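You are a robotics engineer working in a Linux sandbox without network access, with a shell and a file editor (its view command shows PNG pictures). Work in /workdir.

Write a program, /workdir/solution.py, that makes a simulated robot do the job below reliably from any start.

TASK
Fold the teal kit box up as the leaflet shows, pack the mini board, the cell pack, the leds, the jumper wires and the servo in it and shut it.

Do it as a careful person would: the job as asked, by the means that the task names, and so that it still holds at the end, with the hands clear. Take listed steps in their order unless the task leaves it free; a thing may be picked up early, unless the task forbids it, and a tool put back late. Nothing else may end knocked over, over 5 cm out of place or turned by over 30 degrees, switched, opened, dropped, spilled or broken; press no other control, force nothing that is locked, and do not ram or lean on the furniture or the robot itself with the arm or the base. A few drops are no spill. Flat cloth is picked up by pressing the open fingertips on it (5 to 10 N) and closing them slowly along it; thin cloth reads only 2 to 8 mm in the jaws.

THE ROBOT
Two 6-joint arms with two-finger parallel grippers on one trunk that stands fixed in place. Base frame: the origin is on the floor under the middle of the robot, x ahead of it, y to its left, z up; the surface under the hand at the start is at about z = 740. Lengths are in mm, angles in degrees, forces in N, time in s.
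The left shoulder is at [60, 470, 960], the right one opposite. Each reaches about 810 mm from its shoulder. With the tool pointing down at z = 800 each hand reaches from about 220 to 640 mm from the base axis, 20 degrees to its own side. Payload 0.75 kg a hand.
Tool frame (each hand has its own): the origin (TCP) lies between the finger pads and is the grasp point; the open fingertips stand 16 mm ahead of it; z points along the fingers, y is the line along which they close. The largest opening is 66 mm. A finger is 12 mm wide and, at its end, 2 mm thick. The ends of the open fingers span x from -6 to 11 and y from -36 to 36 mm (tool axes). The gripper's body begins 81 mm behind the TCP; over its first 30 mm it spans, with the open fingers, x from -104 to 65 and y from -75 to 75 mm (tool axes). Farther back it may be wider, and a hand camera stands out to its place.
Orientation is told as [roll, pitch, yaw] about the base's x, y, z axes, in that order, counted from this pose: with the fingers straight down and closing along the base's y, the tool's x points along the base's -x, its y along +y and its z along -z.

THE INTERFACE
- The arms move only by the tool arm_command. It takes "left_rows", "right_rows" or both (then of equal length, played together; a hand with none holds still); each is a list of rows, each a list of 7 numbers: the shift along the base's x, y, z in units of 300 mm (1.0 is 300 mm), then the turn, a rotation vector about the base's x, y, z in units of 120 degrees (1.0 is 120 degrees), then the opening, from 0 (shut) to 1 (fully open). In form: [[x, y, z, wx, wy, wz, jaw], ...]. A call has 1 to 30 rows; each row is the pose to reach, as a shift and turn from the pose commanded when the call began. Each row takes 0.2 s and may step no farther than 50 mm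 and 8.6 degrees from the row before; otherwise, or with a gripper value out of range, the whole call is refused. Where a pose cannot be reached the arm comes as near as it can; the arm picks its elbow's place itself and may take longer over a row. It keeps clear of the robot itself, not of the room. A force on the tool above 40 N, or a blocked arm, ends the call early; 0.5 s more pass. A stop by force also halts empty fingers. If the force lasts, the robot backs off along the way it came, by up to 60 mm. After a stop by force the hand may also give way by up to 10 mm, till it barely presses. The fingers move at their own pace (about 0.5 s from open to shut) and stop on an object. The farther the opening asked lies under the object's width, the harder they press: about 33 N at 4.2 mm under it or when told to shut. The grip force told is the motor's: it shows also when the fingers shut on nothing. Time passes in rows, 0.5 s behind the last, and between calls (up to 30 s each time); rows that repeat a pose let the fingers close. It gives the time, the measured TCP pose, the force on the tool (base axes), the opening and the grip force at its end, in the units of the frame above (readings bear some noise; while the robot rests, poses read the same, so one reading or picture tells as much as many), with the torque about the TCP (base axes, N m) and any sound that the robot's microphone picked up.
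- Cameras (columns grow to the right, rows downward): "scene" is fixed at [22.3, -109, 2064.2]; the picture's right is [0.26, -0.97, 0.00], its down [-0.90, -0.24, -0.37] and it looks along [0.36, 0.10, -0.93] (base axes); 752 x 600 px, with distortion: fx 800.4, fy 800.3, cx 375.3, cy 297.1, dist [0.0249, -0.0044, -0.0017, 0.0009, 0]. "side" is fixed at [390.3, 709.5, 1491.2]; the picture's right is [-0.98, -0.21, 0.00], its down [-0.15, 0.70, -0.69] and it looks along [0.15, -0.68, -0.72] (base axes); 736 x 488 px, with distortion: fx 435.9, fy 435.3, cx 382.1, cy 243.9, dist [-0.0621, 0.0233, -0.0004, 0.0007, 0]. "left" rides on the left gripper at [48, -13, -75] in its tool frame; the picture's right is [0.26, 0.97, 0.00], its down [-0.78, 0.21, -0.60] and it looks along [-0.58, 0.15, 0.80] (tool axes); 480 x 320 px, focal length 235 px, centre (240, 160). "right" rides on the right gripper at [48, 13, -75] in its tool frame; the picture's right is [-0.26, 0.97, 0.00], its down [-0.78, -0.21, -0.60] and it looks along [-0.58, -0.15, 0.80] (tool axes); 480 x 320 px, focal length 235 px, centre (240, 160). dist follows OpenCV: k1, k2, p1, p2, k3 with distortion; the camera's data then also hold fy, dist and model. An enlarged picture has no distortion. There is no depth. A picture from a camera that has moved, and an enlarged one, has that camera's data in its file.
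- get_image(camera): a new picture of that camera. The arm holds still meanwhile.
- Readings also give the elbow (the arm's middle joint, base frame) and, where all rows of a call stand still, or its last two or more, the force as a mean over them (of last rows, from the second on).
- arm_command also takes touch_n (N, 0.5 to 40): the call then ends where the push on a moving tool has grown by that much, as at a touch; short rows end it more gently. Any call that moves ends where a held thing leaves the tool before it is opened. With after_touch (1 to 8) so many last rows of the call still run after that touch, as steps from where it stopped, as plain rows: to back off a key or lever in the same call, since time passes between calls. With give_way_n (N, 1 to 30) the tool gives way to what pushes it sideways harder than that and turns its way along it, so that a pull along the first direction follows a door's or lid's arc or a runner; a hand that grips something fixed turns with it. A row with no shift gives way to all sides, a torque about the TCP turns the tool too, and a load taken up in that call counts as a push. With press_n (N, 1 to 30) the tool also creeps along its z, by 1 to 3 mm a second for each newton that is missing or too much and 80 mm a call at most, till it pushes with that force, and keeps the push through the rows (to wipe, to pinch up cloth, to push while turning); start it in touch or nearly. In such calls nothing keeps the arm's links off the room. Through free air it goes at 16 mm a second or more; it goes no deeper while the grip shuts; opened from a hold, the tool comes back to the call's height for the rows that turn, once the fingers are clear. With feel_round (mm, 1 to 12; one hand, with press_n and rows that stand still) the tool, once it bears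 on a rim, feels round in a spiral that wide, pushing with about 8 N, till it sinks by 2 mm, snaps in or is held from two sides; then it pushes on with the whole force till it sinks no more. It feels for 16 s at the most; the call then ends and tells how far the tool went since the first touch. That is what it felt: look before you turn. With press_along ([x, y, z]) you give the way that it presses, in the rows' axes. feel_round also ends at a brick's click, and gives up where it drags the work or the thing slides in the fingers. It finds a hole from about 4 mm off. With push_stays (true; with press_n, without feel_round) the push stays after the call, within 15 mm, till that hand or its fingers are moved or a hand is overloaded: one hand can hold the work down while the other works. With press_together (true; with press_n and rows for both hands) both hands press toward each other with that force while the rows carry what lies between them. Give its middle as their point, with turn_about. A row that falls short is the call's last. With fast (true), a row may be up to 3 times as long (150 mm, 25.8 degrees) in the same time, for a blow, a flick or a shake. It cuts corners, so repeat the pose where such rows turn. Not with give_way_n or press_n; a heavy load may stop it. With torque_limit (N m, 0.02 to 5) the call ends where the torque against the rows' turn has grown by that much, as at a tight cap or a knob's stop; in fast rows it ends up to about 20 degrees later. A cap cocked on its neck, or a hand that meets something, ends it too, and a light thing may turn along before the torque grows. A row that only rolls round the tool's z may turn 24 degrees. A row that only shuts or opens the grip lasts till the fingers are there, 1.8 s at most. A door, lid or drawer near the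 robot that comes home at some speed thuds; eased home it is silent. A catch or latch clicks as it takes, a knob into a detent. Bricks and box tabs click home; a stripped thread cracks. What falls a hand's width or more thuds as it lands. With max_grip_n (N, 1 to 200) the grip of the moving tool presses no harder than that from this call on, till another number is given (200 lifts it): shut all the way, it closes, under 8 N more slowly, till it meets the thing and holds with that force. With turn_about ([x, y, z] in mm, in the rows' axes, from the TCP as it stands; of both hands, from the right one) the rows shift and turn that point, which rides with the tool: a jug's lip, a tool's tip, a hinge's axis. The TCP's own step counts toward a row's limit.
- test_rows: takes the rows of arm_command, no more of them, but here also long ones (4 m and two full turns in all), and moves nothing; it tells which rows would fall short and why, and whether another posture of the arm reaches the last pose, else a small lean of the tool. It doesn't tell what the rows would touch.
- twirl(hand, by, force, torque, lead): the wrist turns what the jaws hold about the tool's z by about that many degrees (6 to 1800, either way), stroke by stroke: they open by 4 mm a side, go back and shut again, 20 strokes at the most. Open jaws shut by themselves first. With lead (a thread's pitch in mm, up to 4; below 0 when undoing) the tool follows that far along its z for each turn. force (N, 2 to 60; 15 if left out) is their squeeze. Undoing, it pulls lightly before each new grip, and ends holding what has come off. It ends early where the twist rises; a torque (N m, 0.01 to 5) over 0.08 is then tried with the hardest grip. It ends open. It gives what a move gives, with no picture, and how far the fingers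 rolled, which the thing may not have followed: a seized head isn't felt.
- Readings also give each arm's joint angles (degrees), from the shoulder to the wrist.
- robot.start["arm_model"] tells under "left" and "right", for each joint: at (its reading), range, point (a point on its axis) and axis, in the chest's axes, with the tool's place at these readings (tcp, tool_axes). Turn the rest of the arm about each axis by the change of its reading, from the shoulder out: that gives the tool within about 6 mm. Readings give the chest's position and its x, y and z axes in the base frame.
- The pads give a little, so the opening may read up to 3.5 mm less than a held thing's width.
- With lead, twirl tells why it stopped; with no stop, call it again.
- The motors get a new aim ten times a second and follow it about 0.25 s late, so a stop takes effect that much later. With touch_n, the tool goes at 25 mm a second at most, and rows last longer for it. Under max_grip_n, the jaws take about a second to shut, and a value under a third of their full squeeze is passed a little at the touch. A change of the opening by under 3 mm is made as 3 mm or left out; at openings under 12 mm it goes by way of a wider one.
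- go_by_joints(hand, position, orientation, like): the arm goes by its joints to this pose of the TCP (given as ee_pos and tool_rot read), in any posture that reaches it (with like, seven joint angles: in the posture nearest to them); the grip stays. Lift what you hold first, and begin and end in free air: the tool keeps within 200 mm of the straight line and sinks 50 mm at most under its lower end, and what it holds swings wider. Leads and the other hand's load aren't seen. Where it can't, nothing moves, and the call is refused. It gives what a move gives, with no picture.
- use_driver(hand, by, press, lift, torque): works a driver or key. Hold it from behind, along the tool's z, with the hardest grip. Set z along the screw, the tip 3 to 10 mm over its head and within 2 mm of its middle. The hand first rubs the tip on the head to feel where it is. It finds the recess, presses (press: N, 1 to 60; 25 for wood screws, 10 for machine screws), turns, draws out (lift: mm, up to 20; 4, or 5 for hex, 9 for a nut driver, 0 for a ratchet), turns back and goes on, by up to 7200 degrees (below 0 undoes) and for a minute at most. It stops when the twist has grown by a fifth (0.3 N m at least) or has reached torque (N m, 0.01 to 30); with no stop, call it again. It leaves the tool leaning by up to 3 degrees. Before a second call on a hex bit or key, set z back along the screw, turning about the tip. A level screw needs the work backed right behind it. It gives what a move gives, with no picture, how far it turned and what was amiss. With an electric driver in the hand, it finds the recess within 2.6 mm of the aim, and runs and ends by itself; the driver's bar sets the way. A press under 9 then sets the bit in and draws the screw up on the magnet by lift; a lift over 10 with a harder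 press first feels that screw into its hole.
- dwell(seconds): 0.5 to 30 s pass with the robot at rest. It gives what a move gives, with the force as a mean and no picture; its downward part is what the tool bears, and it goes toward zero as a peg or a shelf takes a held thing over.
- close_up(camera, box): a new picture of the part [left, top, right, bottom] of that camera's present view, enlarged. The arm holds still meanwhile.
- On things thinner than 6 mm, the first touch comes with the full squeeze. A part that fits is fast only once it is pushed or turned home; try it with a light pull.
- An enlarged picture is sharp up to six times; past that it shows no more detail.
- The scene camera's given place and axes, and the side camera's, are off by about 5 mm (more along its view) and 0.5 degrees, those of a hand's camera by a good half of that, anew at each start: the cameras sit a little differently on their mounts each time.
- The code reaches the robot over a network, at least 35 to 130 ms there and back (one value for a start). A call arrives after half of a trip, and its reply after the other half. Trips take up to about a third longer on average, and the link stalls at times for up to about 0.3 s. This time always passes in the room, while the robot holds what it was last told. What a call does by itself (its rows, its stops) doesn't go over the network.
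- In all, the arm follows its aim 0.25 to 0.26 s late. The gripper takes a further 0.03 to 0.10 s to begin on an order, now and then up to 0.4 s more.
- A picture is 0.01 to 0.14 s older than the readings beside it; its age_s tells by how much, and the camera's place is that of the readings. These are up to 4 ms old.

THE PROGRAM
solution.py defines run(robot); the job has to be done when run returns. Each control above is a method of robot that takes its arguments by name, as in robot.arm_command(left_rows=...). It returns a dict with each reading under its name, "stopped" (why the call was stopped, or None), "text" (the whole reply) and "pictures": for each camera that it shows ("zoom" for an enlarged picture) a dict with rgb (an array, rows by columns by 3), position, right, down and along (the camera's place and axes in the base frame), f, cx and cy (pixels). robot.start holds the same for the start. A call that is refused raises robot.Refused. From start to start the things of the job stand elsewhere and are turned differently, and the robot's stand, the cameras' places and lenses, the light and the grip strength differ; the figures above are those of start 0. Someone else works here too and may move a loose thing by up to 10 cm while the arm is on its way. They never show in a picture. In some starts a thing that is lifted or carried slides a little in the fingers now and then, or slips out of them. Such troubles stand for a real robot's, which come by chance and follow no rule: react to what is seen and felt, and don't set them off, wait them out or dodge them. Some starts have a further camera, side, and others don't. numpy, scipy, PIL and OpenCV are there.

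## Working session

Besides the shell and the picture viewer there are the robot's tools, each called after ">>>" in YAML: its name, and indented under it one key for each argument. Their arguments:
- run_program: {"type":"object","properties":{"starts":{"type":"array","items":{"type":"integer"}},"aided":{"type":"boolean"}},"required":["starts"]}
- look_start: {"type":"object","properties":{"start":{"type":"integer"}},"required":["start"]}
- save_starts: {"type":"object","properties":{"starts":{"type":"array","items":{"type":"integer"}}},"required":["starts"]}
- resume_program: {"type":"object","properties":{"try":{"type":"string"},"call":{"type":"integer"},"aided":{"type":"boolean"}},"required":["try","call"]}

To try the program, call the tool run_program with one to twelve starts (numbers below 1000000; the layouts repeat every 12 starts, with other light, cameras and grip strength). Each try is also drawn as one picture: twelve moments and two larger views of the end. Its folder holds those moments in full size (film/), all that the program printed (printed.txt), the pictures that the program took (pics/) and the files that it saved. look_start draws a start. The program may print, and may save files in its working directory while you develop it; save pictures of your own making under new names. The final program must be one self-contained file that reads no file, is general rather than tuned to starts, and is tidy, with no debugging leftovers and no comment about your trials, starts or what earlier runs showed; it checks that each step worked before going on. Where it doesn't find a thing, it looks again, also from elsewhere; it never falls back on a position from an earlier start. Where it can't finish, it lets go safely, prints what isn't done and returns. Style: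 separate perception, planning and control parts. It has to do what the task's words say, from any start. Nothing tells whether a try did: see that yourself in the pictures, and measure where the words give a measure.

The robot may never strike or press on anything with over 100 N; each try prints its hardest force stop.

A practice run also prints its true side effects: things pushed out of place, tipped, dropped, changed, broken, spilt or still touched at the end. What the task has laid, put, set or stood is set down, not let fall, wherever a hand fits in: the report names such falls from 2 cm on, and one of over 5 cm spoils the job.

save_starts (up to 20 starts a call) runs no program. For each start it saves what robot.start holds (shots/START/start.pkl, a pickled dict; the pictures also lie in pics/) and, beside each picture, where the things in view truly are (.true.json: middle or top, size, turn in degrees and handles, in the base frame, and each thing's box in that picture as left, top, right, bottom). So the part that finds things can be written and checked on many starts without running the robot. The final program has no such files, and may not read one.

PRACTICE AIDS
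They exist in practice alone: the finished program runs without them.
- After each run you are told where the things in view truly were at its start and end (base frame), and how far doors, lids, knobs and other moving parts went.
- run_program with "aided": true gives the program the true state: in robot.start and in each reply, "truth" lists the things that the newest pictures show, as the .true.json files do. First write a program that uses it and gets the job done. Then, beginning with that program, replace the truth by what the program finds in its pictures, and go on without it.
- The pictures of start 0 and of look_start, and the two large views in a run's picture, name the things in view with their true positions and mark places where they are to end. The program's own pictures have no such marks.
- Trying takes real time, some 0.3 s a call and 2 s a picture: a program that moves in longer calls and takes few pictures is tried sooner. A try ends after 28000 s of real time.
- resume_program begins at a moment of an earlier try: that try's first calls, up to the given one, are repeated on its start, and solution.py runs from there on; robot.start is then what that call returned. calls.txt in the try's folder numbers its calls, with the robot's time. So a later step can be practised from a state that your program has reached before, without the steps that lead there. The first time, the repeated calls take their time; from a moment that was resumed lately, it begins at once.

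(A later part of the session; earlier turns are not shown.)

```bash
cd /workdir && cat src/c_see.py
```

```text
# ======================================================================== perception

WOOD_COLOUR = np.float32([0.57, 0.45, 0.325])


class View:
    """A picture with its camera."""

    def __init__(self, picture):
        self.rgb = picture["rgb"]
        self.place = np.array(picture["position"], float)
        self.axes = Rotation.from_matrix(np.array([picture[k] for k in ("right", "down", "along")]).T).as_matrix()
        self.given = self.place, self.axes
        self.focal = np.array([picture["f"], picture.get("fy", picture["f"])], float)
        self.centre = np.array([picture["cx"], picture["cy"]], float)
        self.dist = np.array(picture.get("dist", [0] * 5), float)
        smooth = cv2.GaussianBlur(self.rgb.astype(np.float32), (0, 0), 0.7)
        self.hue, self.saturation, self.value = cv2.split(cv2.cvtColor(smooth / 255, cv2.COLOR_RGB2HSV))
        wood = smooth[self.coloured((15, 48), (0.22, 0.7))]
        if len(wood) > 0.05 * self.hue.size:
            balanced = smooth * (WOOD_COLOUR / np.median(wood, 0))
            self.hue, self.saturation, self.value = cv2.split(cv2.cvtColor(balanced, cv2.COLOR_RGB2HSV))
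        self.teal_level = smooth @ np.float32([-2, 1, 1])
        self.teal = self.teal_level / (smooth.sum(-1) + 30)
        self.card = np.clip((self.teal - 0.03) / 0.2, 0, 1)

    def correct(self, pivot, errors):
        """Tilt the camera about a point (two angles) and lift it."""
        R = turn([errors[0], errors[1], 0])
        self.place = pivot + R @ (self.given[0] - pivot) + errors[2] * Z
        self.axes = R @ self.given[1]

    def depth(self, points):
        return (np.asarray(points, float) - self.place) @ self.axes[:, 2]

    def scale(self, point):
        """Pixels per millimetre at a point."""
        return self.focal[0] / self.depth(point)

    def project(self, points):
        d = (np.asarray(points, float) - self.place) @ self.axes
        z = np.maximum(d[..., 2], 1e-3)
        x, y, k = d[..., 0] / z, d[..., 1] / z, self.dist
        r = np.minimum(x * x + y * y, 2.5)
        g = 1 + r * (k[0] + r * (k[1] + r * k[4]))
        return np.stack([x * g + 2 * k[2] * x * y + k[3] * (r + 2 * x * x),
                         y * g + k[2] * (r + 2 * y * y) + 2 * k[3] * x * y], -1) * self.focal + self.centre

    def rays(self, pixels):
        flat = (np.asarray(pixels, float).reshape(-1, 2) - self.centre) / self.focal
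        if self.dist.any():
            flat = cv2.undistortPoints(flat[:, None], np.eye(3), self.dist)[:, 0]
        return np.c_[flat, np.ones(len(flat))] @ self.axes.T

    def on_level(self, pixels, z):
        """Where the pixels' rays meet a level plane."""
        rays = self.rays(pixels)
        return self.place + rays * ((z - self.place[2]) / rays[:, 2:])

    def across(self, points, along):
        """The pixels of points on an edge, and the edge's unit normals in the picture."""
        at = self.project(points)
        tangent = self.project(points + along) - at
        return at, np.c_[tangent[:, 1], -tangent[:, 0]] / (np.linalg.norm(tangent, axis=1)[:, None] + 1e-9)

    def coloured(self, hue, saturation):
        middle, half = (hue[0] + hue[1]) / 2, (hue[1] - hue[0]) / 2
        return ((np.abs(wrap(self.hue - middle)) <= half) & (self.value > 0.08)
                & (self.saturation >= saturation[0]) & (self.saturation <= saturation[1]))

    def wood(self):
        return self.coloured((18, 43), (0.22, 0.64))

    def hide(self, balls):
        """Mark as unknown what is grey within these balls (middle, radius): the robot's arms."""
        near = np.zeros(self.card.shape, np.uint8)
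        for middle, radius in balls:
            if self.depth(middle) > radius:
                cv2.circle(near, np.clip(self.project(middle), -9999, 9999).astype(int).tolist(),
                           int(radius * self.scale(middle)), 1, -1)
        width = 3 + 2 * int(2 * self.scale(TABLE * Z + 400 * X))
        grey = cv2.morphologyEx(near & (np.abs(self.teal) < 0.14), cv2.MORPH_OPEN, np.ones((width, width)))
        self.card[cv2.dilate(grey, np.ones((width, width))) > 0] = np.nan


def sample(image, pixels):
    pixels = np.clip(pixels, -9999, 9999).astype(np.float32)
    return cv2.remap(image, pixels[..., 0], pixels[..., 1], cv2.INTER_LINEAR,
                     borderMode=cv2.BORDER_CONSTANT, borderValue=(np.nan,) * 4)


def robust_fit(residuals, x, spread, scale, rounds=2):
    """Gauss-Newton with outliers weighed down and a prior of the given spread about zero."""
    prior = 1 / np.asarray(spread, float) ** 2
    for _ in range(rounds):
        r = residuals(x)
        J = np.array([(residuals(x + 1e-3 * e) - r) / 1e-3 for e in np.eye(len(x))]).T
        w = 1 / (1 + (r / scale) ** 2) / max(1.0, scale) ** 2
        x = x - np.linalg.solve(J.T @ (J * w[:, None]) + np.diag(prior), J.T @ (w * r) + prior * x)
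    return x, residuals(x)


class Plan:
    """A top view of the table in square cells: rows along x, columns along y."""

    CELL = 4.0
    CORNER = np.array([60.0, -680.0])
    SHAPE = (220, 370)
    POINTS = np.concatenate([CORNER + CELL * np.stack(np.indices(SHAPE), -1), np.full(SHAPE + (1,), TABLE)], -1)

    @classmethod
    def cells(cls, points):
        return (np.asarray(points)[..., :2] - cls.CORNER) / cls.CELL

    @classmethod
    def read(cls, grid, points):
        i = np.clip(np.round(cls.cells(points)).astype(int), 0, np.array(cls.SHAPE) - 1)
        return grid[i[..., 0], i[..., 1]]

    @classmethod
    def covered(cls, hulls):
        """The cells under the convex hulls of these sets of points."""
        grid = np.zeros(cls.SHAPE, np.uint8)
        for points in hulls:
            corners = np.round(cls.cells(points)[:, ::-1] * 16).astype(np.int32)
            cv2.fillConvexPoly(grid, cv2.convexHull(corners), 1, shift=4)
        return grid > 0

    @classmethod
    def seen(cls, view, image):
        return np.nan_to_num(sample(image.astype(np.float32), view.project(cls.POINTS)))

    @classmethod
    def distance(cls, grid):
        """For each cell, how far it is to the nearest marked one."""
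        return cv2.distanceTransform((~grid).astype(np.uint8), cv2.DIST_L2, 5) * cls.CELL


def cast(origin, rays, placings, depth=None, printed=None):
    """For each ray: how far it gets, and whether it ends on printed card (not on a cut edge or the table)."""
    depth = np.full(len(rays), np.inf) if depth is None else depth.copy()
    printed = np.zeros(len(rays), bool) if printed is None else printed.copy()
    for name, (R, t) in placings.items():
        panel = PANELS[name]
        gaps = panel.offsets - panel.normals @ R.T @ (origin - t)
        slopes = panel.normals @ R.T @ rays.T + 1e-12
        reach = gaps[:, None] / slopes
        entries = np.where(slopes < 0, reach, -np.inf)
        entry = entries.max(0)
        hit = np.flatnonzero((entry < np.where(slopes > 0, reach, np.inf).min(0)) & (entry < depth))
        depth[hit], printed[hit] = entry[hit], panel.printed[entries[:, hit].argmax(0)]
    return depth, printed


RIMS = {name: panel.rim() for name, panel in PANELS.items()}


def rim_points(box):
    return np.vstack([RIMS[name][0] @ R.T + t for name, (R, t) in box.placings().items()])


def match_edges(view, box, reach):
    """Slide the expected look of each piece of edge across the picture, by up to reach mm.

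    Gives the indices of the rim points found, their pixels, the search directions and how many were expected.
    """
    placings, step, half = box.placings(), 0.5 * view.scale(box.origin), 8
    along = np.vstack([np.cross(Z, RIMS[name][1]) @ R.T for name, (R, _) in placings.items()])
    at, normal = view.across(rim_points(box), along)

    def lines(i, n):
        return at[i, None] + normal[i, None] * step * np.arange(-n, n + 1)[None, :, None]

    expected = cast(view.place, view.rays(lines(slice(None), half)), placings)[1].reshape(len(at), -1).astype(np.float32)
    i = np.flatnonzero((expected.sum(1) >= 4) & (expected[:, 3:-3].sum(1) <= 2 * half - 8)
                       & np.isfinite(sample(view.card, lines(slice(None), half))).all(1))
    if not len(i):
        return i, at[i], normal[i], 0
    n = int(reach * 2)
    seen = np.lib.stride_tricks.sliding_window_view(sample(view.card, lines(i, half + n)), 2 * half + 1, 1)
    wanted = cv2.GaussianBlur(expected[i], (5, 1), 1.0, borderType=cv2.BORDER_REPLICATE)
    cost = np.nan_to_num(((seen - wanted[:, None]) ** 2).sum(2), nan=2 * half)
    best = cost.argmin(1)
    k = np.flatnonzero((cost.min(1) < 1.6) & (best > 0) & (best < 2 * n))
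    a, b, c = (cost[k, best[k] + j] for j in (-1, 0, 1))
    offset = step * (best[k] - n + 0.5 * (a - c) / (a - 2 * b + c + 1e-6))
    return i[k], at[i[k]] + normal[i[k]] * offset[:, None], normal[i[k]], len(i)


def fit_box(view, box, spreads, reaches, pivot=None):
    """Fit the box's place, the folds named in spreads and, given a pivot, the camera's errors to its edges.

    Gives the box, the share of its edges that agree, and the camera's errors.
    """
    def guess(x):
        if pivot is not None:
            view.correct(pivot, x[-3:])
        return box.put(box.moved(*x[:3])).folded({name: box[name] + d for name, d in zip(spreads, x[3:])})

    def residuals(x):
        return ((view.project(rim_points(guess(x))[i]) - pixels) * normals).sum(1) / view.scale(box.origin)

    spread = [20, 20, 10, *spreads.values()] + [0.2, 0.2, 5] * (pivot is not None)
    x = np.zeros(len(spread))
    for reach in reaches:
        i, pixels, normals, expected = match_edges(view, guess(x), reach)
        if len(i) < 25:
            return box, 0.0, np.zeros(3)
        x, misses = robust_fit(residuals, x, spread, max(0.4, reach / 5))
    return guess(x), (np.abs(misses) < 1.2).sum() / expected, x[-3:]


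def search_box(view, box, turns):
    """The place at which the box's silhouette, turned by one of these angles, best covers what is teal."""
    seen = Plan.seen(view, np.nan_to_num(view.card, nan=0.5) - 0.5)
    spectrum = np.fft.rfft2(seen, (512, 512))
    found = []
    for angle in turns:
        trial = box.put(box.moved(0, 0, angle))
        shadow = Plan.covered(view.on_level(view.project(h), TABLE) for h in trial.hulls().values())
        score = np.fft.irfft2(spectrum * np.fft.rfft2(shadow, (512, 512)).conj())
        shift = wrap(np.array(np.unravel_index(score.argmax(), score.shape)), 512) * Plan.CELL
        found.append((score.max() - 0.2 * shadow.sum(), *(box.origin[:2] + shift), wrap(trial.yaw)))
    return box.put(Frame(*max(found)[1:]))


def choose_folds(view, box, doubt):
    """The box with that combination of the doubtful folds (panel: angles) which looks most like the picture."""
    options = [box.folded(dict(zip(doubt, angles))) for angles in itertools.product(*doubt.values())]
    moving = {n for name in doubt for n in carried_by(name)}
    corners = view.project(np.vstack([h for option in options for n, h in option.hulls().items() if n in moving]))
    low, high = corners.min(0) - 5, corners.max(0) + 5
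    pixels = low + (high - low) * np.random.default_rng(0).random((120, 120, 2))
    seen = sample(view.card, pixels).ravel()
    rays, seen = view.rays(pixels)[np.isfinite(seen)], seen[np.isfinite(seen)]
    rest = cast(view.place, rays, {n: p for n, p in box.placings().items() if n not in moving})

    def mismatch(option):
        placings = {n: p for n, p in option.placings().items() if n in moving}
        return np.abs(cast(view.place, rays, placings, *rest)[1] - seen).sum()

    return min(options, key=mismatch)


def fit_packet(view, rough, outline):
    """Fit a packet's silhouette to an outline in the picture; gives the mean miss in mm and the packet."""
    ways = np.array([[cos(a), sin(a)] for a in range(0, 360, 10)]).T
    extent, scale = (outline @ ways).max(0), view.scale(rough.origin)

    def residuals(d):
        return ((view.project(rough.put(rough.moved(*d[:3])).points()) @ ways).max(0) + d[3] - extent) / scale

    d, misses = robust_fit(residuals, np.zeros(4), [15, 15, 20, 0.4], 2.0, rounds=4)
    return np.sqrt(np.mean(misses ** 2)), rough.put(rough.moved(*d[:3]))


def find_packet(view, name):
    """The packet of this name, lying flat or else on a side, or None."""
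    kind = PACKETS[name]
    mask = view.coloured(kind.hue, kind.saturation) & (view.value > kind.value)
    mask = cv2.morphologyEx(mask.astype(np.uint8), cv2.MORPH_CLOSE, np.ones((3, 3)))
    contours = cv2.findContours(mask, cv2.RETR_EXTERNAL, cv2.CHAIN_APPROX_SIMPLE)[0]
    mask = cv2.morphologyEx(cv2.drawContours(mask, contours, -1, 1, -1), cv2.MORPH_OPEN, np.ones((3, 3)))
    found = []
    for contour in cv2.findContours(mask, cv2.RETR_EXTERNAL, cv2.CHAIN_APPROX_SIMPLE)[0]:
        outline = cv2.convexHull(contour)[:, 0].astype(np.float32)
        if len(outline) < 4 or cv2.contourArea(contour) < 0.6 * cv2.contourArea(outline):
            continue
        (x, y), sides, angle = cv2.minAreaRect(view.on_level(outline, TABLE + 12)[:, :2].astype(np.float32))
        if max(sides) < 30 or not 0.4 < np.prod(sides) / kind.size[:2].prod() < 2.5:
            continue
        for order, doubt in (([0, 1, 2], 0), ([0, 2, 1], 1.0), ([1, 2, 0], 1.2)):
            for yaw in (angle, angle + 90):
                miss, packet = fit_packet(view, Packet(name, x, y, yaw, kind.size[order]), outline)
                found.append((miss + doubt, packet))
    miss, packet = min(found, key=lambda f: f[0], default=(np.inf, None))
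    return packet if miss < 2.6 else None


class Table:
    """The table top and the other things on it, as one picture shows them."""

    def __init__(self, view, own):
        """own: the hulls of the job's things, which are not counted as other things."""
        wood = Plan.seen(view, view.wood()) > 0.5
        _, labels, stats, _ = cv2.connectedComponentsWithStats(
            cv2.morphologyEx(wood.astype(np.uint8), cv2.MORPH_OPEN, np.ones((3, 3))))
        large = 1 + np.flatnonzero(stats[1:, cv2.CC_STAT_AREA] > 300)
        self.top = Plan.covered([Plan.POINTS[np.isin(labels, large)]])
        self.inside = Plan.distance(~self.top)
        shadows = Plan.covered(view.on_level(view.project(h), TABLE) for h in own)
        other = (self.inside > 10) & ~wood & (Plan.distance(shadows) > 7)
        other = cv2.morphologyEx(other.astype(np.uint8), cv2.MORPH_OPEN, np.ones((2, 2)))
        _, labels, stats, _ = cv2.connectedComponentsWithStats(other)
        self.other = other > 0
        self.tall = self.other & (stats[:, cv2.CC_STAT_AREA] > 600)[labels]


def find_rim(view, points, outward, reach):
    """Search up to reach pixels to either side of each point for a step from teal to bare table.

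    Gives the indices of the points found, their pixels and the search directions.
    """
    at, normal = view.across(points, np.cross(Z, outward))
    normal *= np.sign(((view.project(points + outward) - at) * normal).sum(1))[:, None]
    steps = np.arange(-reach - 4, reach + 4.1, 0.5)
    line = at[:, None] + normal[:, None] * steps[None, :, None]
    teal, level = sample(view.teal, line), sample(view.teal_level, line)
    on_rim = (teal[:, :-16] > 0.2) & (teal[:, 16:] < -0.12)
    score = np.nan_to_num(np.where(on_rim, level[:, 6:-10] - level[:, 10:-6], 0))
    best = score.argmax(1)
    i = np.flatnonzero((score.max(1) > 15) & (best > 0) & (best < score.shape[1] - 1) & (view.depth(points) > 20))
    a, b, c = (score[i, best[i] + k] for k in (-1, 0, 1))
    offset = steps[8:-8][best[i]] + 0.25 * (a - c) / (a - 2 * b + c - 1e-6)
    return i, at[i] + normal[i] * offset[:, None], normal[i]


def blank_rim(box):
    """Points on the upper rim of the flat blank, with their outward normals."""
    points, normals = (np.vstack([rim[k] for rim in RIMS.values()]) for k in (0, 1))
    free = [not any(panel.covers(p[:2]) for panel in PANELS.values()) for p in points + 4 * normals]
    return box.at(points[free] + CARD / 2 * Z), box.dir(normals[free])


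def calibrate_arm(model, shots):
    """Fit an arm's errors to hand pictures (view, joints, mount, box) of the flat blank.

    Gives the number of rim points that agree, and the median miss in pixels.
    """
    rims = [blank_rim(box) for *_, box in shots]

    def place(errors):
        for view, q, mount, _ in shots:
            view.place, view.axes = model.camera(q, mount, errors)

    def residuals(errors):
        place(errors)
        return np.concatenate([((shot[0].project(points[i]) - pixel) * normal).sum(1)
                               for shot, (points, _), (i, pixel, normal) in zip(shots, rims, found)])

    for reach in (45, 35, 24, 14, 8, 5, 4):
        place(model.errors)
        found = [find_rim(shot[0], *rim, reach) for shot, rim in zip(shots, rims)]
        model.errors, misses = robust_fit(residuals, model.errors, model.SPREAD / 2, max(0.7, reach / 6))
    return int((np.abs(misses) < 1.5).sum()), np.median(np.r_[np.abs(misses), 9])


def angles(low, high, step=1.5):
    return np.arange(low, high + 0.01, step)


class Eyes:
    """Keeps track of the box, the packets and the table by the scene camera."""

    def __init__(self, rig):
        self.rig = rig
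        self.overview = View(rig.robot.start["pictures"]["scene"])
        self.pivot, self.errors = np.array([400, 0, TABLE]), np.zeros(3)
        self.box = None
        self.packets = {}
        self.table = None

    def view(self, points=None, margin=40):
        """A new picture: the whole scene, or these points enlarged."""
        if points is None:
            picture = self.rig.call("get_image", camera="scene")["pictures"]["scene"]
        else:
            pixels, pad = self.overview.project(points), margin * self.overview.scale(points[0])
            size = np.array(self.overview.card.shape[::-1])
            part = np.r_[np.clip(pixels.min(0) - pad, 0, size - 60), np.clip(pixels.max(0) + pad, 60, size)]
            picture = self.rig.call("close_up", camera="scene", box=part.astype(int).tolist())["pictures"]["zoom"]
        view = View(picture)
        view.correct(self.pivot, self.errors)
        view.hide(self.rig.bulk())
        return view

    def find_blank(self):
        """Find the flat blank anywhere on the table, and true the camera on its known outline."""
        for _ in range(3):
            view = self.view()
            box = search_box(view, Box(*self.pivot[:2], 0), range(-180, 180, 6))
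            box = search_box(view, box, range(-4, 5))
            box, agreement, errors = fit_box(self.view(box.points()), box, {}, (12, 6, 3, 2), self.pivot)
            if agreement > 0.5:
                self.box, self.errors = box, errors
                return
        raise Trouble("the teal blank is not to be seen")

    def look(self, *doubts):
        """Find the box anew. Each doubt (panel: angles) names folds that may have changed."""
        box = self.box
        for _ in range(4):
            widest = [box.folded({name: min(a, key=abs) for d in doubts for name, a in d.items()}), box]
            view = self.view(np.vstack([b.points() for b in widest]))
            tries = [fit_box(view, b, {}, (10, 5, 2.5)) for b in (box, search_box(view, box, range(-6, 7, 3)))]
            seen = max(tries, key=lambda t: t[1])[0]
            for doubt in doubts:
                seen = choose_folds(view, seen, doubt)
            spreads = {name: 0.4 for name, fold in seen.folds.items() if fold}
            spreads |= {name: 1.5 for doubt in doubts for name in doubt}
            seen, agreement, _ = fit_box(view, seen, spreads, (5, 2.5, 2))
            if agreement > 0.5 and np.linalg.norm(seen.origin - box.origin) < 35:
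                self.box = seen
                return seen
            box = search_box(self.view(), box, range(-45, 46, 3))
        raise Trouble("the box does not look as it should")

    def survey(self):
        """Find the packets and map the table."""
        whole = self.view()
        rough = {name: find_packet(whole, name) for name in PACKETS}
        self.packets = {name: p for name, p in rough.items() if p}
        places = [p.origin for p in self.packets.values()]
        if len(places) < len(PACKETS):
            places += [[x, y, TABLE] for x in (260, 700) for y in (-450, 0)]
        near = self.view(np.array(places), 70)
        self.packets |= {name: p for name in PACKETS if (p := find_packet(near, name))}
        self.table = Table(whole, [*self.box.hulls().values(), *(p.points() for p in self.packets.values())])

    def packet_near(self, packet):
        return find_packet(self.view([packet.origin], 150), packet.name)
```

```bash
cd /workdir && cat src/d_plan.py src/e_control.py
```

```text
# ======================================================================== planning

# Where the box has to lie for each part of the work, so that both arms reach it: x, y, turn.
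STATIONS = {"near wall": (425, 15, 0), "far wall": (385, 12, 3), "front": (385, 10, 1), "lid": (395, -135, 0)}
# The closing direction, in the box's frame, that turns each hand's camera away from the work.
ACROSS = {"left": 0, "right": 180}
# What the wings and the tuck leave free of the box's floor: u from, u to, v from, v to.
FLOOR_ROOM = np.array([-83, 83, -65, 76.5])


def lean(frame, u, v, closing):
    """Tool axes with the hand leaning so many degrees toward +u and +v, closing along an azimuth."""
    return tool_axes(-frame.dir(np.tan(np.radians(u)), np.tan(np.radians(v)), 1),
                     frame.dir(cos(closing), sin(closing), 0))


def low_corner(R):
    """How far the lowest corner of a fingertip lies under its middle."""
    return 5 * abs(R[2, 0]) + 2 * abs(R[2, 1])


def least_lean(arm, axes, points, start=0, spare=10):
    """The first of axes(start), axes(start + 2), ... with which the arm reaches all the points."""
    for angle in range(start, 50, 2):
        if all(arm.can_reach(p, axes(angle), spare) for p in points):
            return axes(angle)
    raise Trouble(f"the {arm.name} hand cannot reach {np.round(points[0])}")


def hand_points(tip, R, jaw):
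    """Points on the outside of the fingers and of the gripper's body."""
    points = []
    for back in np.arange(0, 91, 6.0):
        wide = min(back / 62, 1)
        points += itertools.product(np.linspace(-5 - 17 * wide, 5 + 22 * wide, 5),
                                    np.array([-1, 1]) * (jaw / 2 + 2 + min(0.4 * back, 23)), [-back])
    for x0, x1, y, back in ((-20, 20, 73, 90), (40, 60, 22, 82), (-112, -20, 25, 105)):
        points += itertools.product(np.arange(x0, x1 + 1, 10), np.arange(-y, y + 1, 10), [-back, -back - 30])
    return tip + np.array(points) @ R.T


def height_map(table, box, packets):
    """How high things stand on each cell of the table."""
    grid = np.where(table.tall, 250, np.where(table.other, 20, 0)).astype(np.float32)
    for points in [*box.hulls().values(), *(p.points() for p in packets)]:
        grid = np.maximum(grid, Plan.covered([points]) * (points[:, 2].max() - TABLE))
    return grid


def is_clear(heights, tip, R, jaw):
    """Whether the hand touches nothing at this pose and on its way there from behind."""
    points = hand_points(tip, R, jaw)
    points = np.vstack([points - back * R[:, 2] for back in (0, 20, 40)])
    return (points[:, 2] - TABLE - Plan.read(heights, points)).min() > 0.5


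def swept(box, path):
    """The cells that the box passes over on its way through these frames."""
    frames = [a.toward(b, share) for a, b in zip(path, path[1:]) for share in np.linspace(0, 1, 12)]
    return Plan.covered(h for frame in frames for h in box.put(frame).hulls().values())


def plan_stations(table, box, offset):
    """The stations, shifted to the right as far as other things on the table require."""
    room = Plan.distance(table.other)
    for shift in range(0, -61, -4):
        stations = {name: Frame(x + offset[0], y + offset[1] + shift * (name != "lid"), yaw)
                    for name, (x, y, yaw) in STATIONS.items()}
        if room[swept(box, list(stations.values())[:3])].min() > 11:
            break
    return stations


def plan_drag(table, box, goal):
    """Frames through which to drag the box to a goal: at once, or first back from things beside the lid."""
    crowding = np.maximum(0, 12 - Plan.distance(table.other)) ** 2
    paths = [[goal]] + [[box.moved(0, -back), goal] for back in (20, 40, 60, 80)]
    paths += [[Frame(box.origin[0], goal.origin[1], box.yaw), goal]]
    costs = [crowding[swept(box, [box] + path)].sum() + 20 * n for n, path in enumerate(paths)]
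    return paths[int(np.argmin(costs))]


def work_zone(box, path, stations, station):
    """The cells that the box and the fingers will need on a path to a station, and from there on."""
    def patch(frame, u, v0, v1):
        return frame.at(np.array(list(itertools.product((-u, u), (v0, v1), [0]))))

    patches = [patch(stations["lid"], 98, -88, 300)]
    if station != "lid":
        path = path + [stations["far wall"], stations["front"]]
        patches += [patch(stations["front"], 200, -150, 300), patch(stations["front"], 25, -235, 0)]
    return Plan.distance(swept(box, [box, *path]) | Plan.covered(patches)) < 12


class Grasp:
    """How to take a packet: the tool's axes, the fingertips' place, the width between them and the opening."""

    def __init__(self, tip, R, width, jaw):
        self.tip, self.R, self.width, self.jaw = tip, R, width, jaw

    def carried(self, start, goal, level):
        """The same grasp once the packet has gone from one frame to another, at a height over the table."""
        return Grasp(goal.at(start.local(self.tip)) + level * Z, goal.R @ start.R.T @ self.R, self.width,
                     self.width + 7)


def grasps(arm, packet, heights, level=0.0):
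    """The grasps that the arm reaches and has room for, the most upright first."""
    found = []
    for axis, flip in itertools.product((1, 0), (1, -1)):
        closing, width = flip * packet.R[:, axis], packet.size[axis]
        for tilt in sorted(range(-42, 43, 6), key=abs) if width < 56 else []:
            R = turn(closing * tilt) @ tool_axes(-Z, closing)
            tip = packet.origin + (level + max(4, packet.size[2] - 14) + low_corner(R)) * Z + 4 * R[:, 2] * [1, 1, 0]
            if arm.can_reach(tip, R) and arm.can_reach(tip + 30 * Z, R):
                jaws = [j for j in (min(OPENING, width + 24), width + 12) if is_clear(heights, tip, R, j)]
                if jaws:
                    found.append((abs(tilt) + 9 * (axis == 0) + 5 * (jaws[0] < width + 14), Grasp(tip, R, width, jaws[0])))
                    break
    return [grasp for _, grasp in sorted(found, key=lambda f: f[0])]


def free_spots(arm, packet, table, heights, zone):
    """Frames on the table, well within reach and outside the zone, where the packet would have room."""
    room = np.minimum(Plan.distance(heights > 0), Plan.distance(zone) + 16)
    room = np.minimum(np.minimum(room, table.inside + 10), Plan.distance(table.tall) - 50)
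    places = Plan.POINTS[::2, ::2].reshape(-1, 3)
    reach = np.linalg.norm((places - arm.model.chain.shoulder)[:, :2], axis=1)
    places = places[(reach > 290) & (reach < 555) & (places[:, 0] > 285) & (Plan.read(room, places) > 20)]
    found = []
    for yaw in (90, 0):
        footprint = packet.put(Frame(0, 0, yaw)).footprint() - TABLE * Z
        least = Plan.read(room, places[:, None] + footprint).min(1)
        cost = np.linalg.norm(places - packet.origin, axis=1) - 10 * np.minimum(least, 24)
        found += [(c, Frame(*p[:2], yaw)) for c, p in zip(cost[least > 17], places[least > 17])]
    return [(frame, 0.0) for _, frame in sorted(found, key=lambda f: f[0])[:200:5]]


def slots(box, packet, heights):
    """Places in the box (frame, height): the packet's own slot, else the lowest and nearest with room."""
    slot, found = PACKETS[packet.name].slot, []
    for du, dv in itertools.product(range(-99, 100, 3), range(-75, 76, 3)):
        frame = box.moved(*(slot + [du, dv]), 90)
        if is_stowed(box, packet.put(frame), 3):
            level = Plan.read(heights, packet.put(frame).footprint(1)).max()
            found.append((level * 20 + np.hypot(du, dv), frame, level))
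    return [(frame, level) for _, frame, level in sorted(found, key=lambda f: f[0])[:400]
            if level + packet.size[2] < WALL_TOP - 10]


def is_stowed(box, packet, margin=0.0):
    """Whether the packet lies in the box, clear of where the wings and the tuck come down."""
    u, v, _ = box.local(packet.points()).T
    return ((np.array([u.min(), u.max(), v.min(), v.max()]) - FLOOR_ROOM) * [1, -1, 1, -1] >= margin).all()


def plan_transfer(arm, packet, level, goals, heights):
    """A grasp and the same grasp at the first of the goals (frame, height) that works with one; else None."""
    takes = grasps(arm, packet, heights, level)
    for (frame, goal_level), take, half_turn in itertools.product(goals, takes, (0, 180)):
        goal = frame.moved(0, 0, half_turn)
        put = take.carried(packet, goal, goal_level - level)
        if (abs(wrap(goal.yaw - packet.yaw)) < 135 and arm.can_reach(put.tip, put.R)
                and is_clear(heights, put.tip + 2 * Z, put.R, put.jaw - 4)
                and arm.can_follow([Aim(take.tip + 30 * Z, take.R, 0, 0), Aim(put.tip + 75 * Z, put.R)])):
            return take, put
    return None


def carrying_path(take, put, heights):
    """Way points from one grasp to above another that keep the packet low, but clear of all on the way."""
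    shares = np.linspace(0, 1, 3 + int(np.linalg.norm(put.tip - take.tip) / 30))
    path = [Aim(take.tip, take.R, 0, 0).toward(Aim(put.tip, put.R, 0, 0), share) for share in shares]
    under = cv2.dilate(np.minimum(heights, WALL_TOP), cv2.getStructuringElement(cv2.MORPH_ELLIPSE, (41, 41)))
    for aim in path:
        aim.tip[2] = TABLE + 22 + Plan.read(under, aim.tip)
    return path

# ======================================================================== control

DEAD_BAND = np.array([0.29, 0.68, 0.47, 0.2, 0.15, 0.3])      # joint friction, degrees
STIFFNESS = np.array([85, 200, 180, 45, 150, 10.0])           # N m per radian
SAG = np.array([[0, 0, 0], [1.0, 0.3, 0.5], [0, 0.3, 0.9], [0, 0, 0], [0, 0, 0], [0, 0, 0]])
ROW_TIME = 0.2
PARKING = {"left": np.array([300, 560, 1000.0]), "right": np.array([300, -540, 1000.0])}


class Aim:
    """A way point: fingertips' middle, tool axes, opening (mm) and the force to exert (N).

    What is left out stays as it was.
    """

    def __init__(self, tip=None, R=None, jaw=None, force=None):
        self.tip = None if tip is None else np.asarray(tip, float)
        self.R = R
        self.jaw = jaw
        self.force = None if force is None else np.zeros(3) + force

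    def after(self, last):
        return Aim(*(getattr(last, k) if getattr(self, k) is None else getattr(self, k)
                     for k in ("tip", "R", "jaw", "force")))

    def toward(self, other, share):
        return Aim(self.tip + share * (other.tip - self.tip),
                   turn(share * rotvec(other.R @ self.R.T)) @ self.R,
                   self.jaw + share * (other.jaw - self.jaw),
                   self.force + share * (other.force - self.force))


class Arm:
    """One arm: its latest readings, what is wanted of it and what it was last told."""

    def __init__(self, name, reading):
        self.name = name
        self.model = ArmModel(name)
        self.read(reading)
        self.drag = np.zeros(6)
        self.told = self.model.chain.forward(self.q)
        self.aim = Aim(jaw=OPENING, force=0)
        self.adopt()

    def read(self, reading):
        self.q = np.delete(reading[self.name + "_joint angles"], 2)
        self.width = reading[self.name + "_width"]
        self.force = np.array(reading[self.name + "_ft_force"])
        self.read_pose = np.array(reading[self.name + "_ee_pos"]), from_rpy(reading[self.name + "_tool_rot"])

    @property
    def tip(self):
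        return self.model.tip(self.q)[0]

    @property
    def R(self):
        return self.model.tip(self.q)[1]

    def adopt(self):
        """Take the place where the hand has got to as the one wanted."""
        self.aim = Aim(self.tip, self.R).after(self.aim)
        self.wanted = self.q.copy()

    def can_reach(self, tip, R, spare=8.0):
        q, left = self.model.joints(tip, R)
        return left > spare and joint_margin(q) > 4 and abs(q[4]) > 6

    def can_follow(self, aims):
        """Whether the arm can go straight through these way points without turning its wrist over."""
        last, q = aims[0], self.model.joints(aims[0].tip, aims[0].R)[0]
        for aim in aims[1:]:
            aim = aim.after(last)
            for share in np.linspace(0.1, 1, 10):
                step = last.toward(aim, share)
                new, spare = self.model.joints(step.tip, step.R, q)
                if spare < 3 or joint_margin(new) < 3 or abs(new[4]) < 8 or np.abs(new - q).max() > 40:
                    return False
                q = new
            last = aim
        return np.abs(q - self.model.joints(last.tip, last.R)[0]).max() < 1

    def setpoint(self, q, drag, force):
        """The pose to command so that the soft joints come to q, moving against friction."""
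        J, levers = self.model.chain.statics(q)
        lead = DEAD_BAND * drag - SAG @ levers + np.degrees(J.T @ force / STIFFNESS)
        return self.model.chain.forward(q + lead)

    def rows(self, aims):
        """For each aim: the pose to command, the aim itself, its joints and their direction of travel."""
        rows, q, drag = [], self.wanted, self.drag
        for aim in aims:
            new, spare = self.model.joints(aim.tip, aim.R, q)
            if spare < 1 or joint_margin(new) < 1:
                raise Trouble(f"the {self.name} hand cannot reach {np.round(aim.tip)}")
            drag, q = np.clip(drag + (new - q) / 0.1, -1, 1), new
            rows.append((self.setpoint(q, drag, aim.force), aim, q, drag))
        return rows


class Rig:
    """The robot's controls, in true coordinates."""

    def __init__(self, robot):
        self.robot = robot
        self.arms = {h: Arm(h, robot.start) for h in HANDS}
        self.left, self.right = self.arms["left"], self.arms["right"]
        self.heard = ""

    def call(self, control, **arguments):
        try:
            reply = getattr(self.robot, control)(**arguments)
        except self.robot.Refused as refusal:
            raise Trouble(f"{control} was refused: {refusal}") from None
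        if "left_ee_pos" in reply:
            for arm in self.arms.values():
                arm.read(reply)
        self.heard += str(reply.get("heard") or "")
        return reply

    def bulk(self):
        """Balls (middle, radius) that hold both arms."""
        balls = []
        for arm in self.arms.values():
            elbow, wrist, R, _ = arm.model.chain.links(arm.q)
            for a, b in ((arm.model.chain.shoulder, elbow), (elbow, wrist)):
                balls += [(a + (b - a) * share, 85) for share in np.linspace(0, 1, 6)]
            balls += [(arm.tip - back * R[:, 2], radius) for back, radius in ((30, 70), (120, 140))]
        return balls

    def hand_view(self, hand):
        """A picture by a hand's camera, with the joints and the camera's given mount."""
        arm = self.arms[hand]
        view = View(self.call("get_image", camera=hand)["pictures"][hand])
        p, R = arm.read_pose
        mount = (view.place - p) @ R, R.T @ view.axes
        view.place, view.axes = arm.model.camera(arm.q, mount)
        return view, arm.q.copy(), mount

    def _go_by_joints(self, hand, pose, q):
        reply = self.call("go_by_joints", hand=hand, position=pose[0].tolist(), orientation=to_rpy(pose[1]).tolist(),
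                          like=np.insert(q, 2, 0).tolist())
        self.arms[hand].told = pose
        if reply["stopped"]:
            self._halted([hand])
            raise Trouble(reply["stopped"])

    def _halted(self, hands):
        """After a stop, the commanded pose is the one from which the arm has sagged to where it is."""
        for arm in (self.arms[h] for h in hands):
            arm.told = arm.setpoint(arm.q, np.array([0, 1, 1, 0, 0, 0]), np.zeros(3))
            arm.aim = Aim(force=0).after(arm.aim)
            arm.adopt()

    def jump(self, hand, tip, R):
        """Go by the joints through free air; this also makes the commanded pose known."""
        arm = self.arms[hand]
        q, _ = arm.model.joints(tip, R)
        self._go_by_joints(hand, arm.model.chain.forward(q), q)
        arm.drag, arm.aim = np.zeros(6), Aim(force=0).after(arm.aim)
        arm.adopt()

    def move(self, speed=130.0, spin=35.0, hold=0, **paths):
        """Lead one or both hands through way points, given as left=... and right=..., in step."""
        paths = {h: p if isinstance(p, list) else [p] for h, p in paths.items()}
        fine = {h: [] for h in paths}
        last = {h: self.arms[h].aim for h in paths}
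        for i in range(max(map(len, paths.values()))):
            goal = {h: p[min(i, len(p) - 1)].after(last[h]) for h, p in paths.items()}
            need = max(max(np.linalg.norm(goal[h].tip - last[h].tip) / speed,
                           np.linalg.norm(rotvec(goal[h].R @ last[h].R.T)) / spin,
                           np.linalg.norm(goal[h].force - last[h].force) / 20) for h in paths)
            n = max(1, int(np.ceil(need / ROW_TIME - 1e-6)))
            for h in paths:
                fine[h] += [last[h].toward(goal[h], k / n) for k in range(1, n + 1)]
            last = goal
        rows = self._within_limits({h: self.arms[h].rows(fine[h]) for h in paths})
        rows = {h: r + r[-1:] * hold for h, r in rows.items()}
        while any(rows.values()):
            done = self._send({h: r[:30] for h, r in rows.items()})
            rows = {h: r[done:] for h, r in rows.items()}

    def _within_limits(self, rows):
        """Split rows that step farther than the interface allows."""
        out = {h: [] for h in rows}
        before = {h: self.arms[h].told for h in rows}
        for step in zip(*rows.values()):
            shifts = {h: (r[0][0] - before[h][0], rotvec(r[0][1] @ before[h][1].T)) for h, r in zip(rows, step)}
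            n = 1 + int(max(max(np.linalg.norm(d) / 47, np.linalg.norm(w) / 8.3) for d, w in shifts.values()))
            for h, row in zip(rows, step):
                (p, R), (d, w) = before[h], shifts[h]
                out[h] += [((p + d * k / n, turn(w * k / n) @ R),) + row[1:] for k in range(1, n + 1)]
                before[h] = row[0]
        return out

    def _send(self, rows):
        """Play rows; gives how many of them were done."""
        arguments = {}
        for h, part in rows.items():
            p0, R0 = self.arms[h].told
            arguments[h + "_rows"] = [
                np.r_[(p - p0) / 300, rotvec(R @ R0.T) / 120, np.clip(aim.jaw / OPENING, 0, 1)].tolist()
                for (p, R), aim, _, _ in part]
        reply = self.call("arm_command", **arguments)
        stopped = reply["stopped"] or ""
        row = re.search(r"row (\d+)", stopped)
        done = min(int(row[1]) if row else 30, len(next(iter(rows.values()))))
        for h, part in rows.items():
            arm = self.arms[h]
            arm.told, arm.aim, arm.wanted, arm.drag = part[done - 1]
        if "left the tool" in stopped:
            for h in rows:
                self._go_by_joints(h, self.arms[h].told, self.arms[h].wanted)
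        elif stopped or "out of reach" in reply["text"]:
            self._halted(rows)
            raise Trouble(stopped or "a pose was out of reach")
        return done

    def within_reach(self, hand, tip, R):
        """The nearest point toward the shoulder that the hand can get to."""
        arm = self.arms[hand]
        for _ in range(30):
            if arm.model.joints(tip, R)[1] > 8:
                break
            tip = tip + 8 * unit((arm.model.chain.shoulder - tip + HAND_LENGTH * R[:, 2]) * [1, 1, 0])
        return tip

    def rise(self, hand, height):
        """Stop pushing and go up to at least this height over the table."""
        arm = self.arms[hand]
        if arm.aim.force.any():
            arm.adopt()
            self.move(**{hand: Aim(force=0)})
        if arm.aim.tip[2] < TABLE + height - 5:
            self.move(**{hand: Aim(self.within_reach(hand, np.r_[arm.aim.tip[:2], TABLE + height], arm.aim.R))})

    def back_off(self, hand, distance):
        """Stop pushing and draw the fingers back along themselves."""
        arm = self.arms[hand]
        arm.adopt()
        self.move(**{hand: [Aim(force=0), Aim(arm.tip - distance * arm.R[:, 2])]})

    def travel(self, hand, tip, R, jaw, height):
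        """Go up to a height, across, and down to a pose."""
        arm = self.arms[hand]
        self.rise(hand, height)
        over = Aim(self.within_reach(hand, np.r_[tip[:2], max(tip[2], TABLE + height)], R), R, jaw)
        if not arm.can_follow([arm.aim, over]):
            self.rise(hand, 170)
            self.jump(hand, self.within_reach(hand, np.r_[tip[:2], max(over.tip[2], TABLE + 190)], R), R)
        self.move(speed=200, spin=40, **{hand: [over, Aim(tip)]})

    def park(self, *hands):
        """Take hands up and aside, out of the scene camera's way."""
        for hand in hands:
            if np.linalg.norm(self.arms[hand].tip - PARKING[hand]) > 40:
                self.rise(hand, 170)
                self.jump(hand, PARKING[hand], DOWN)
```

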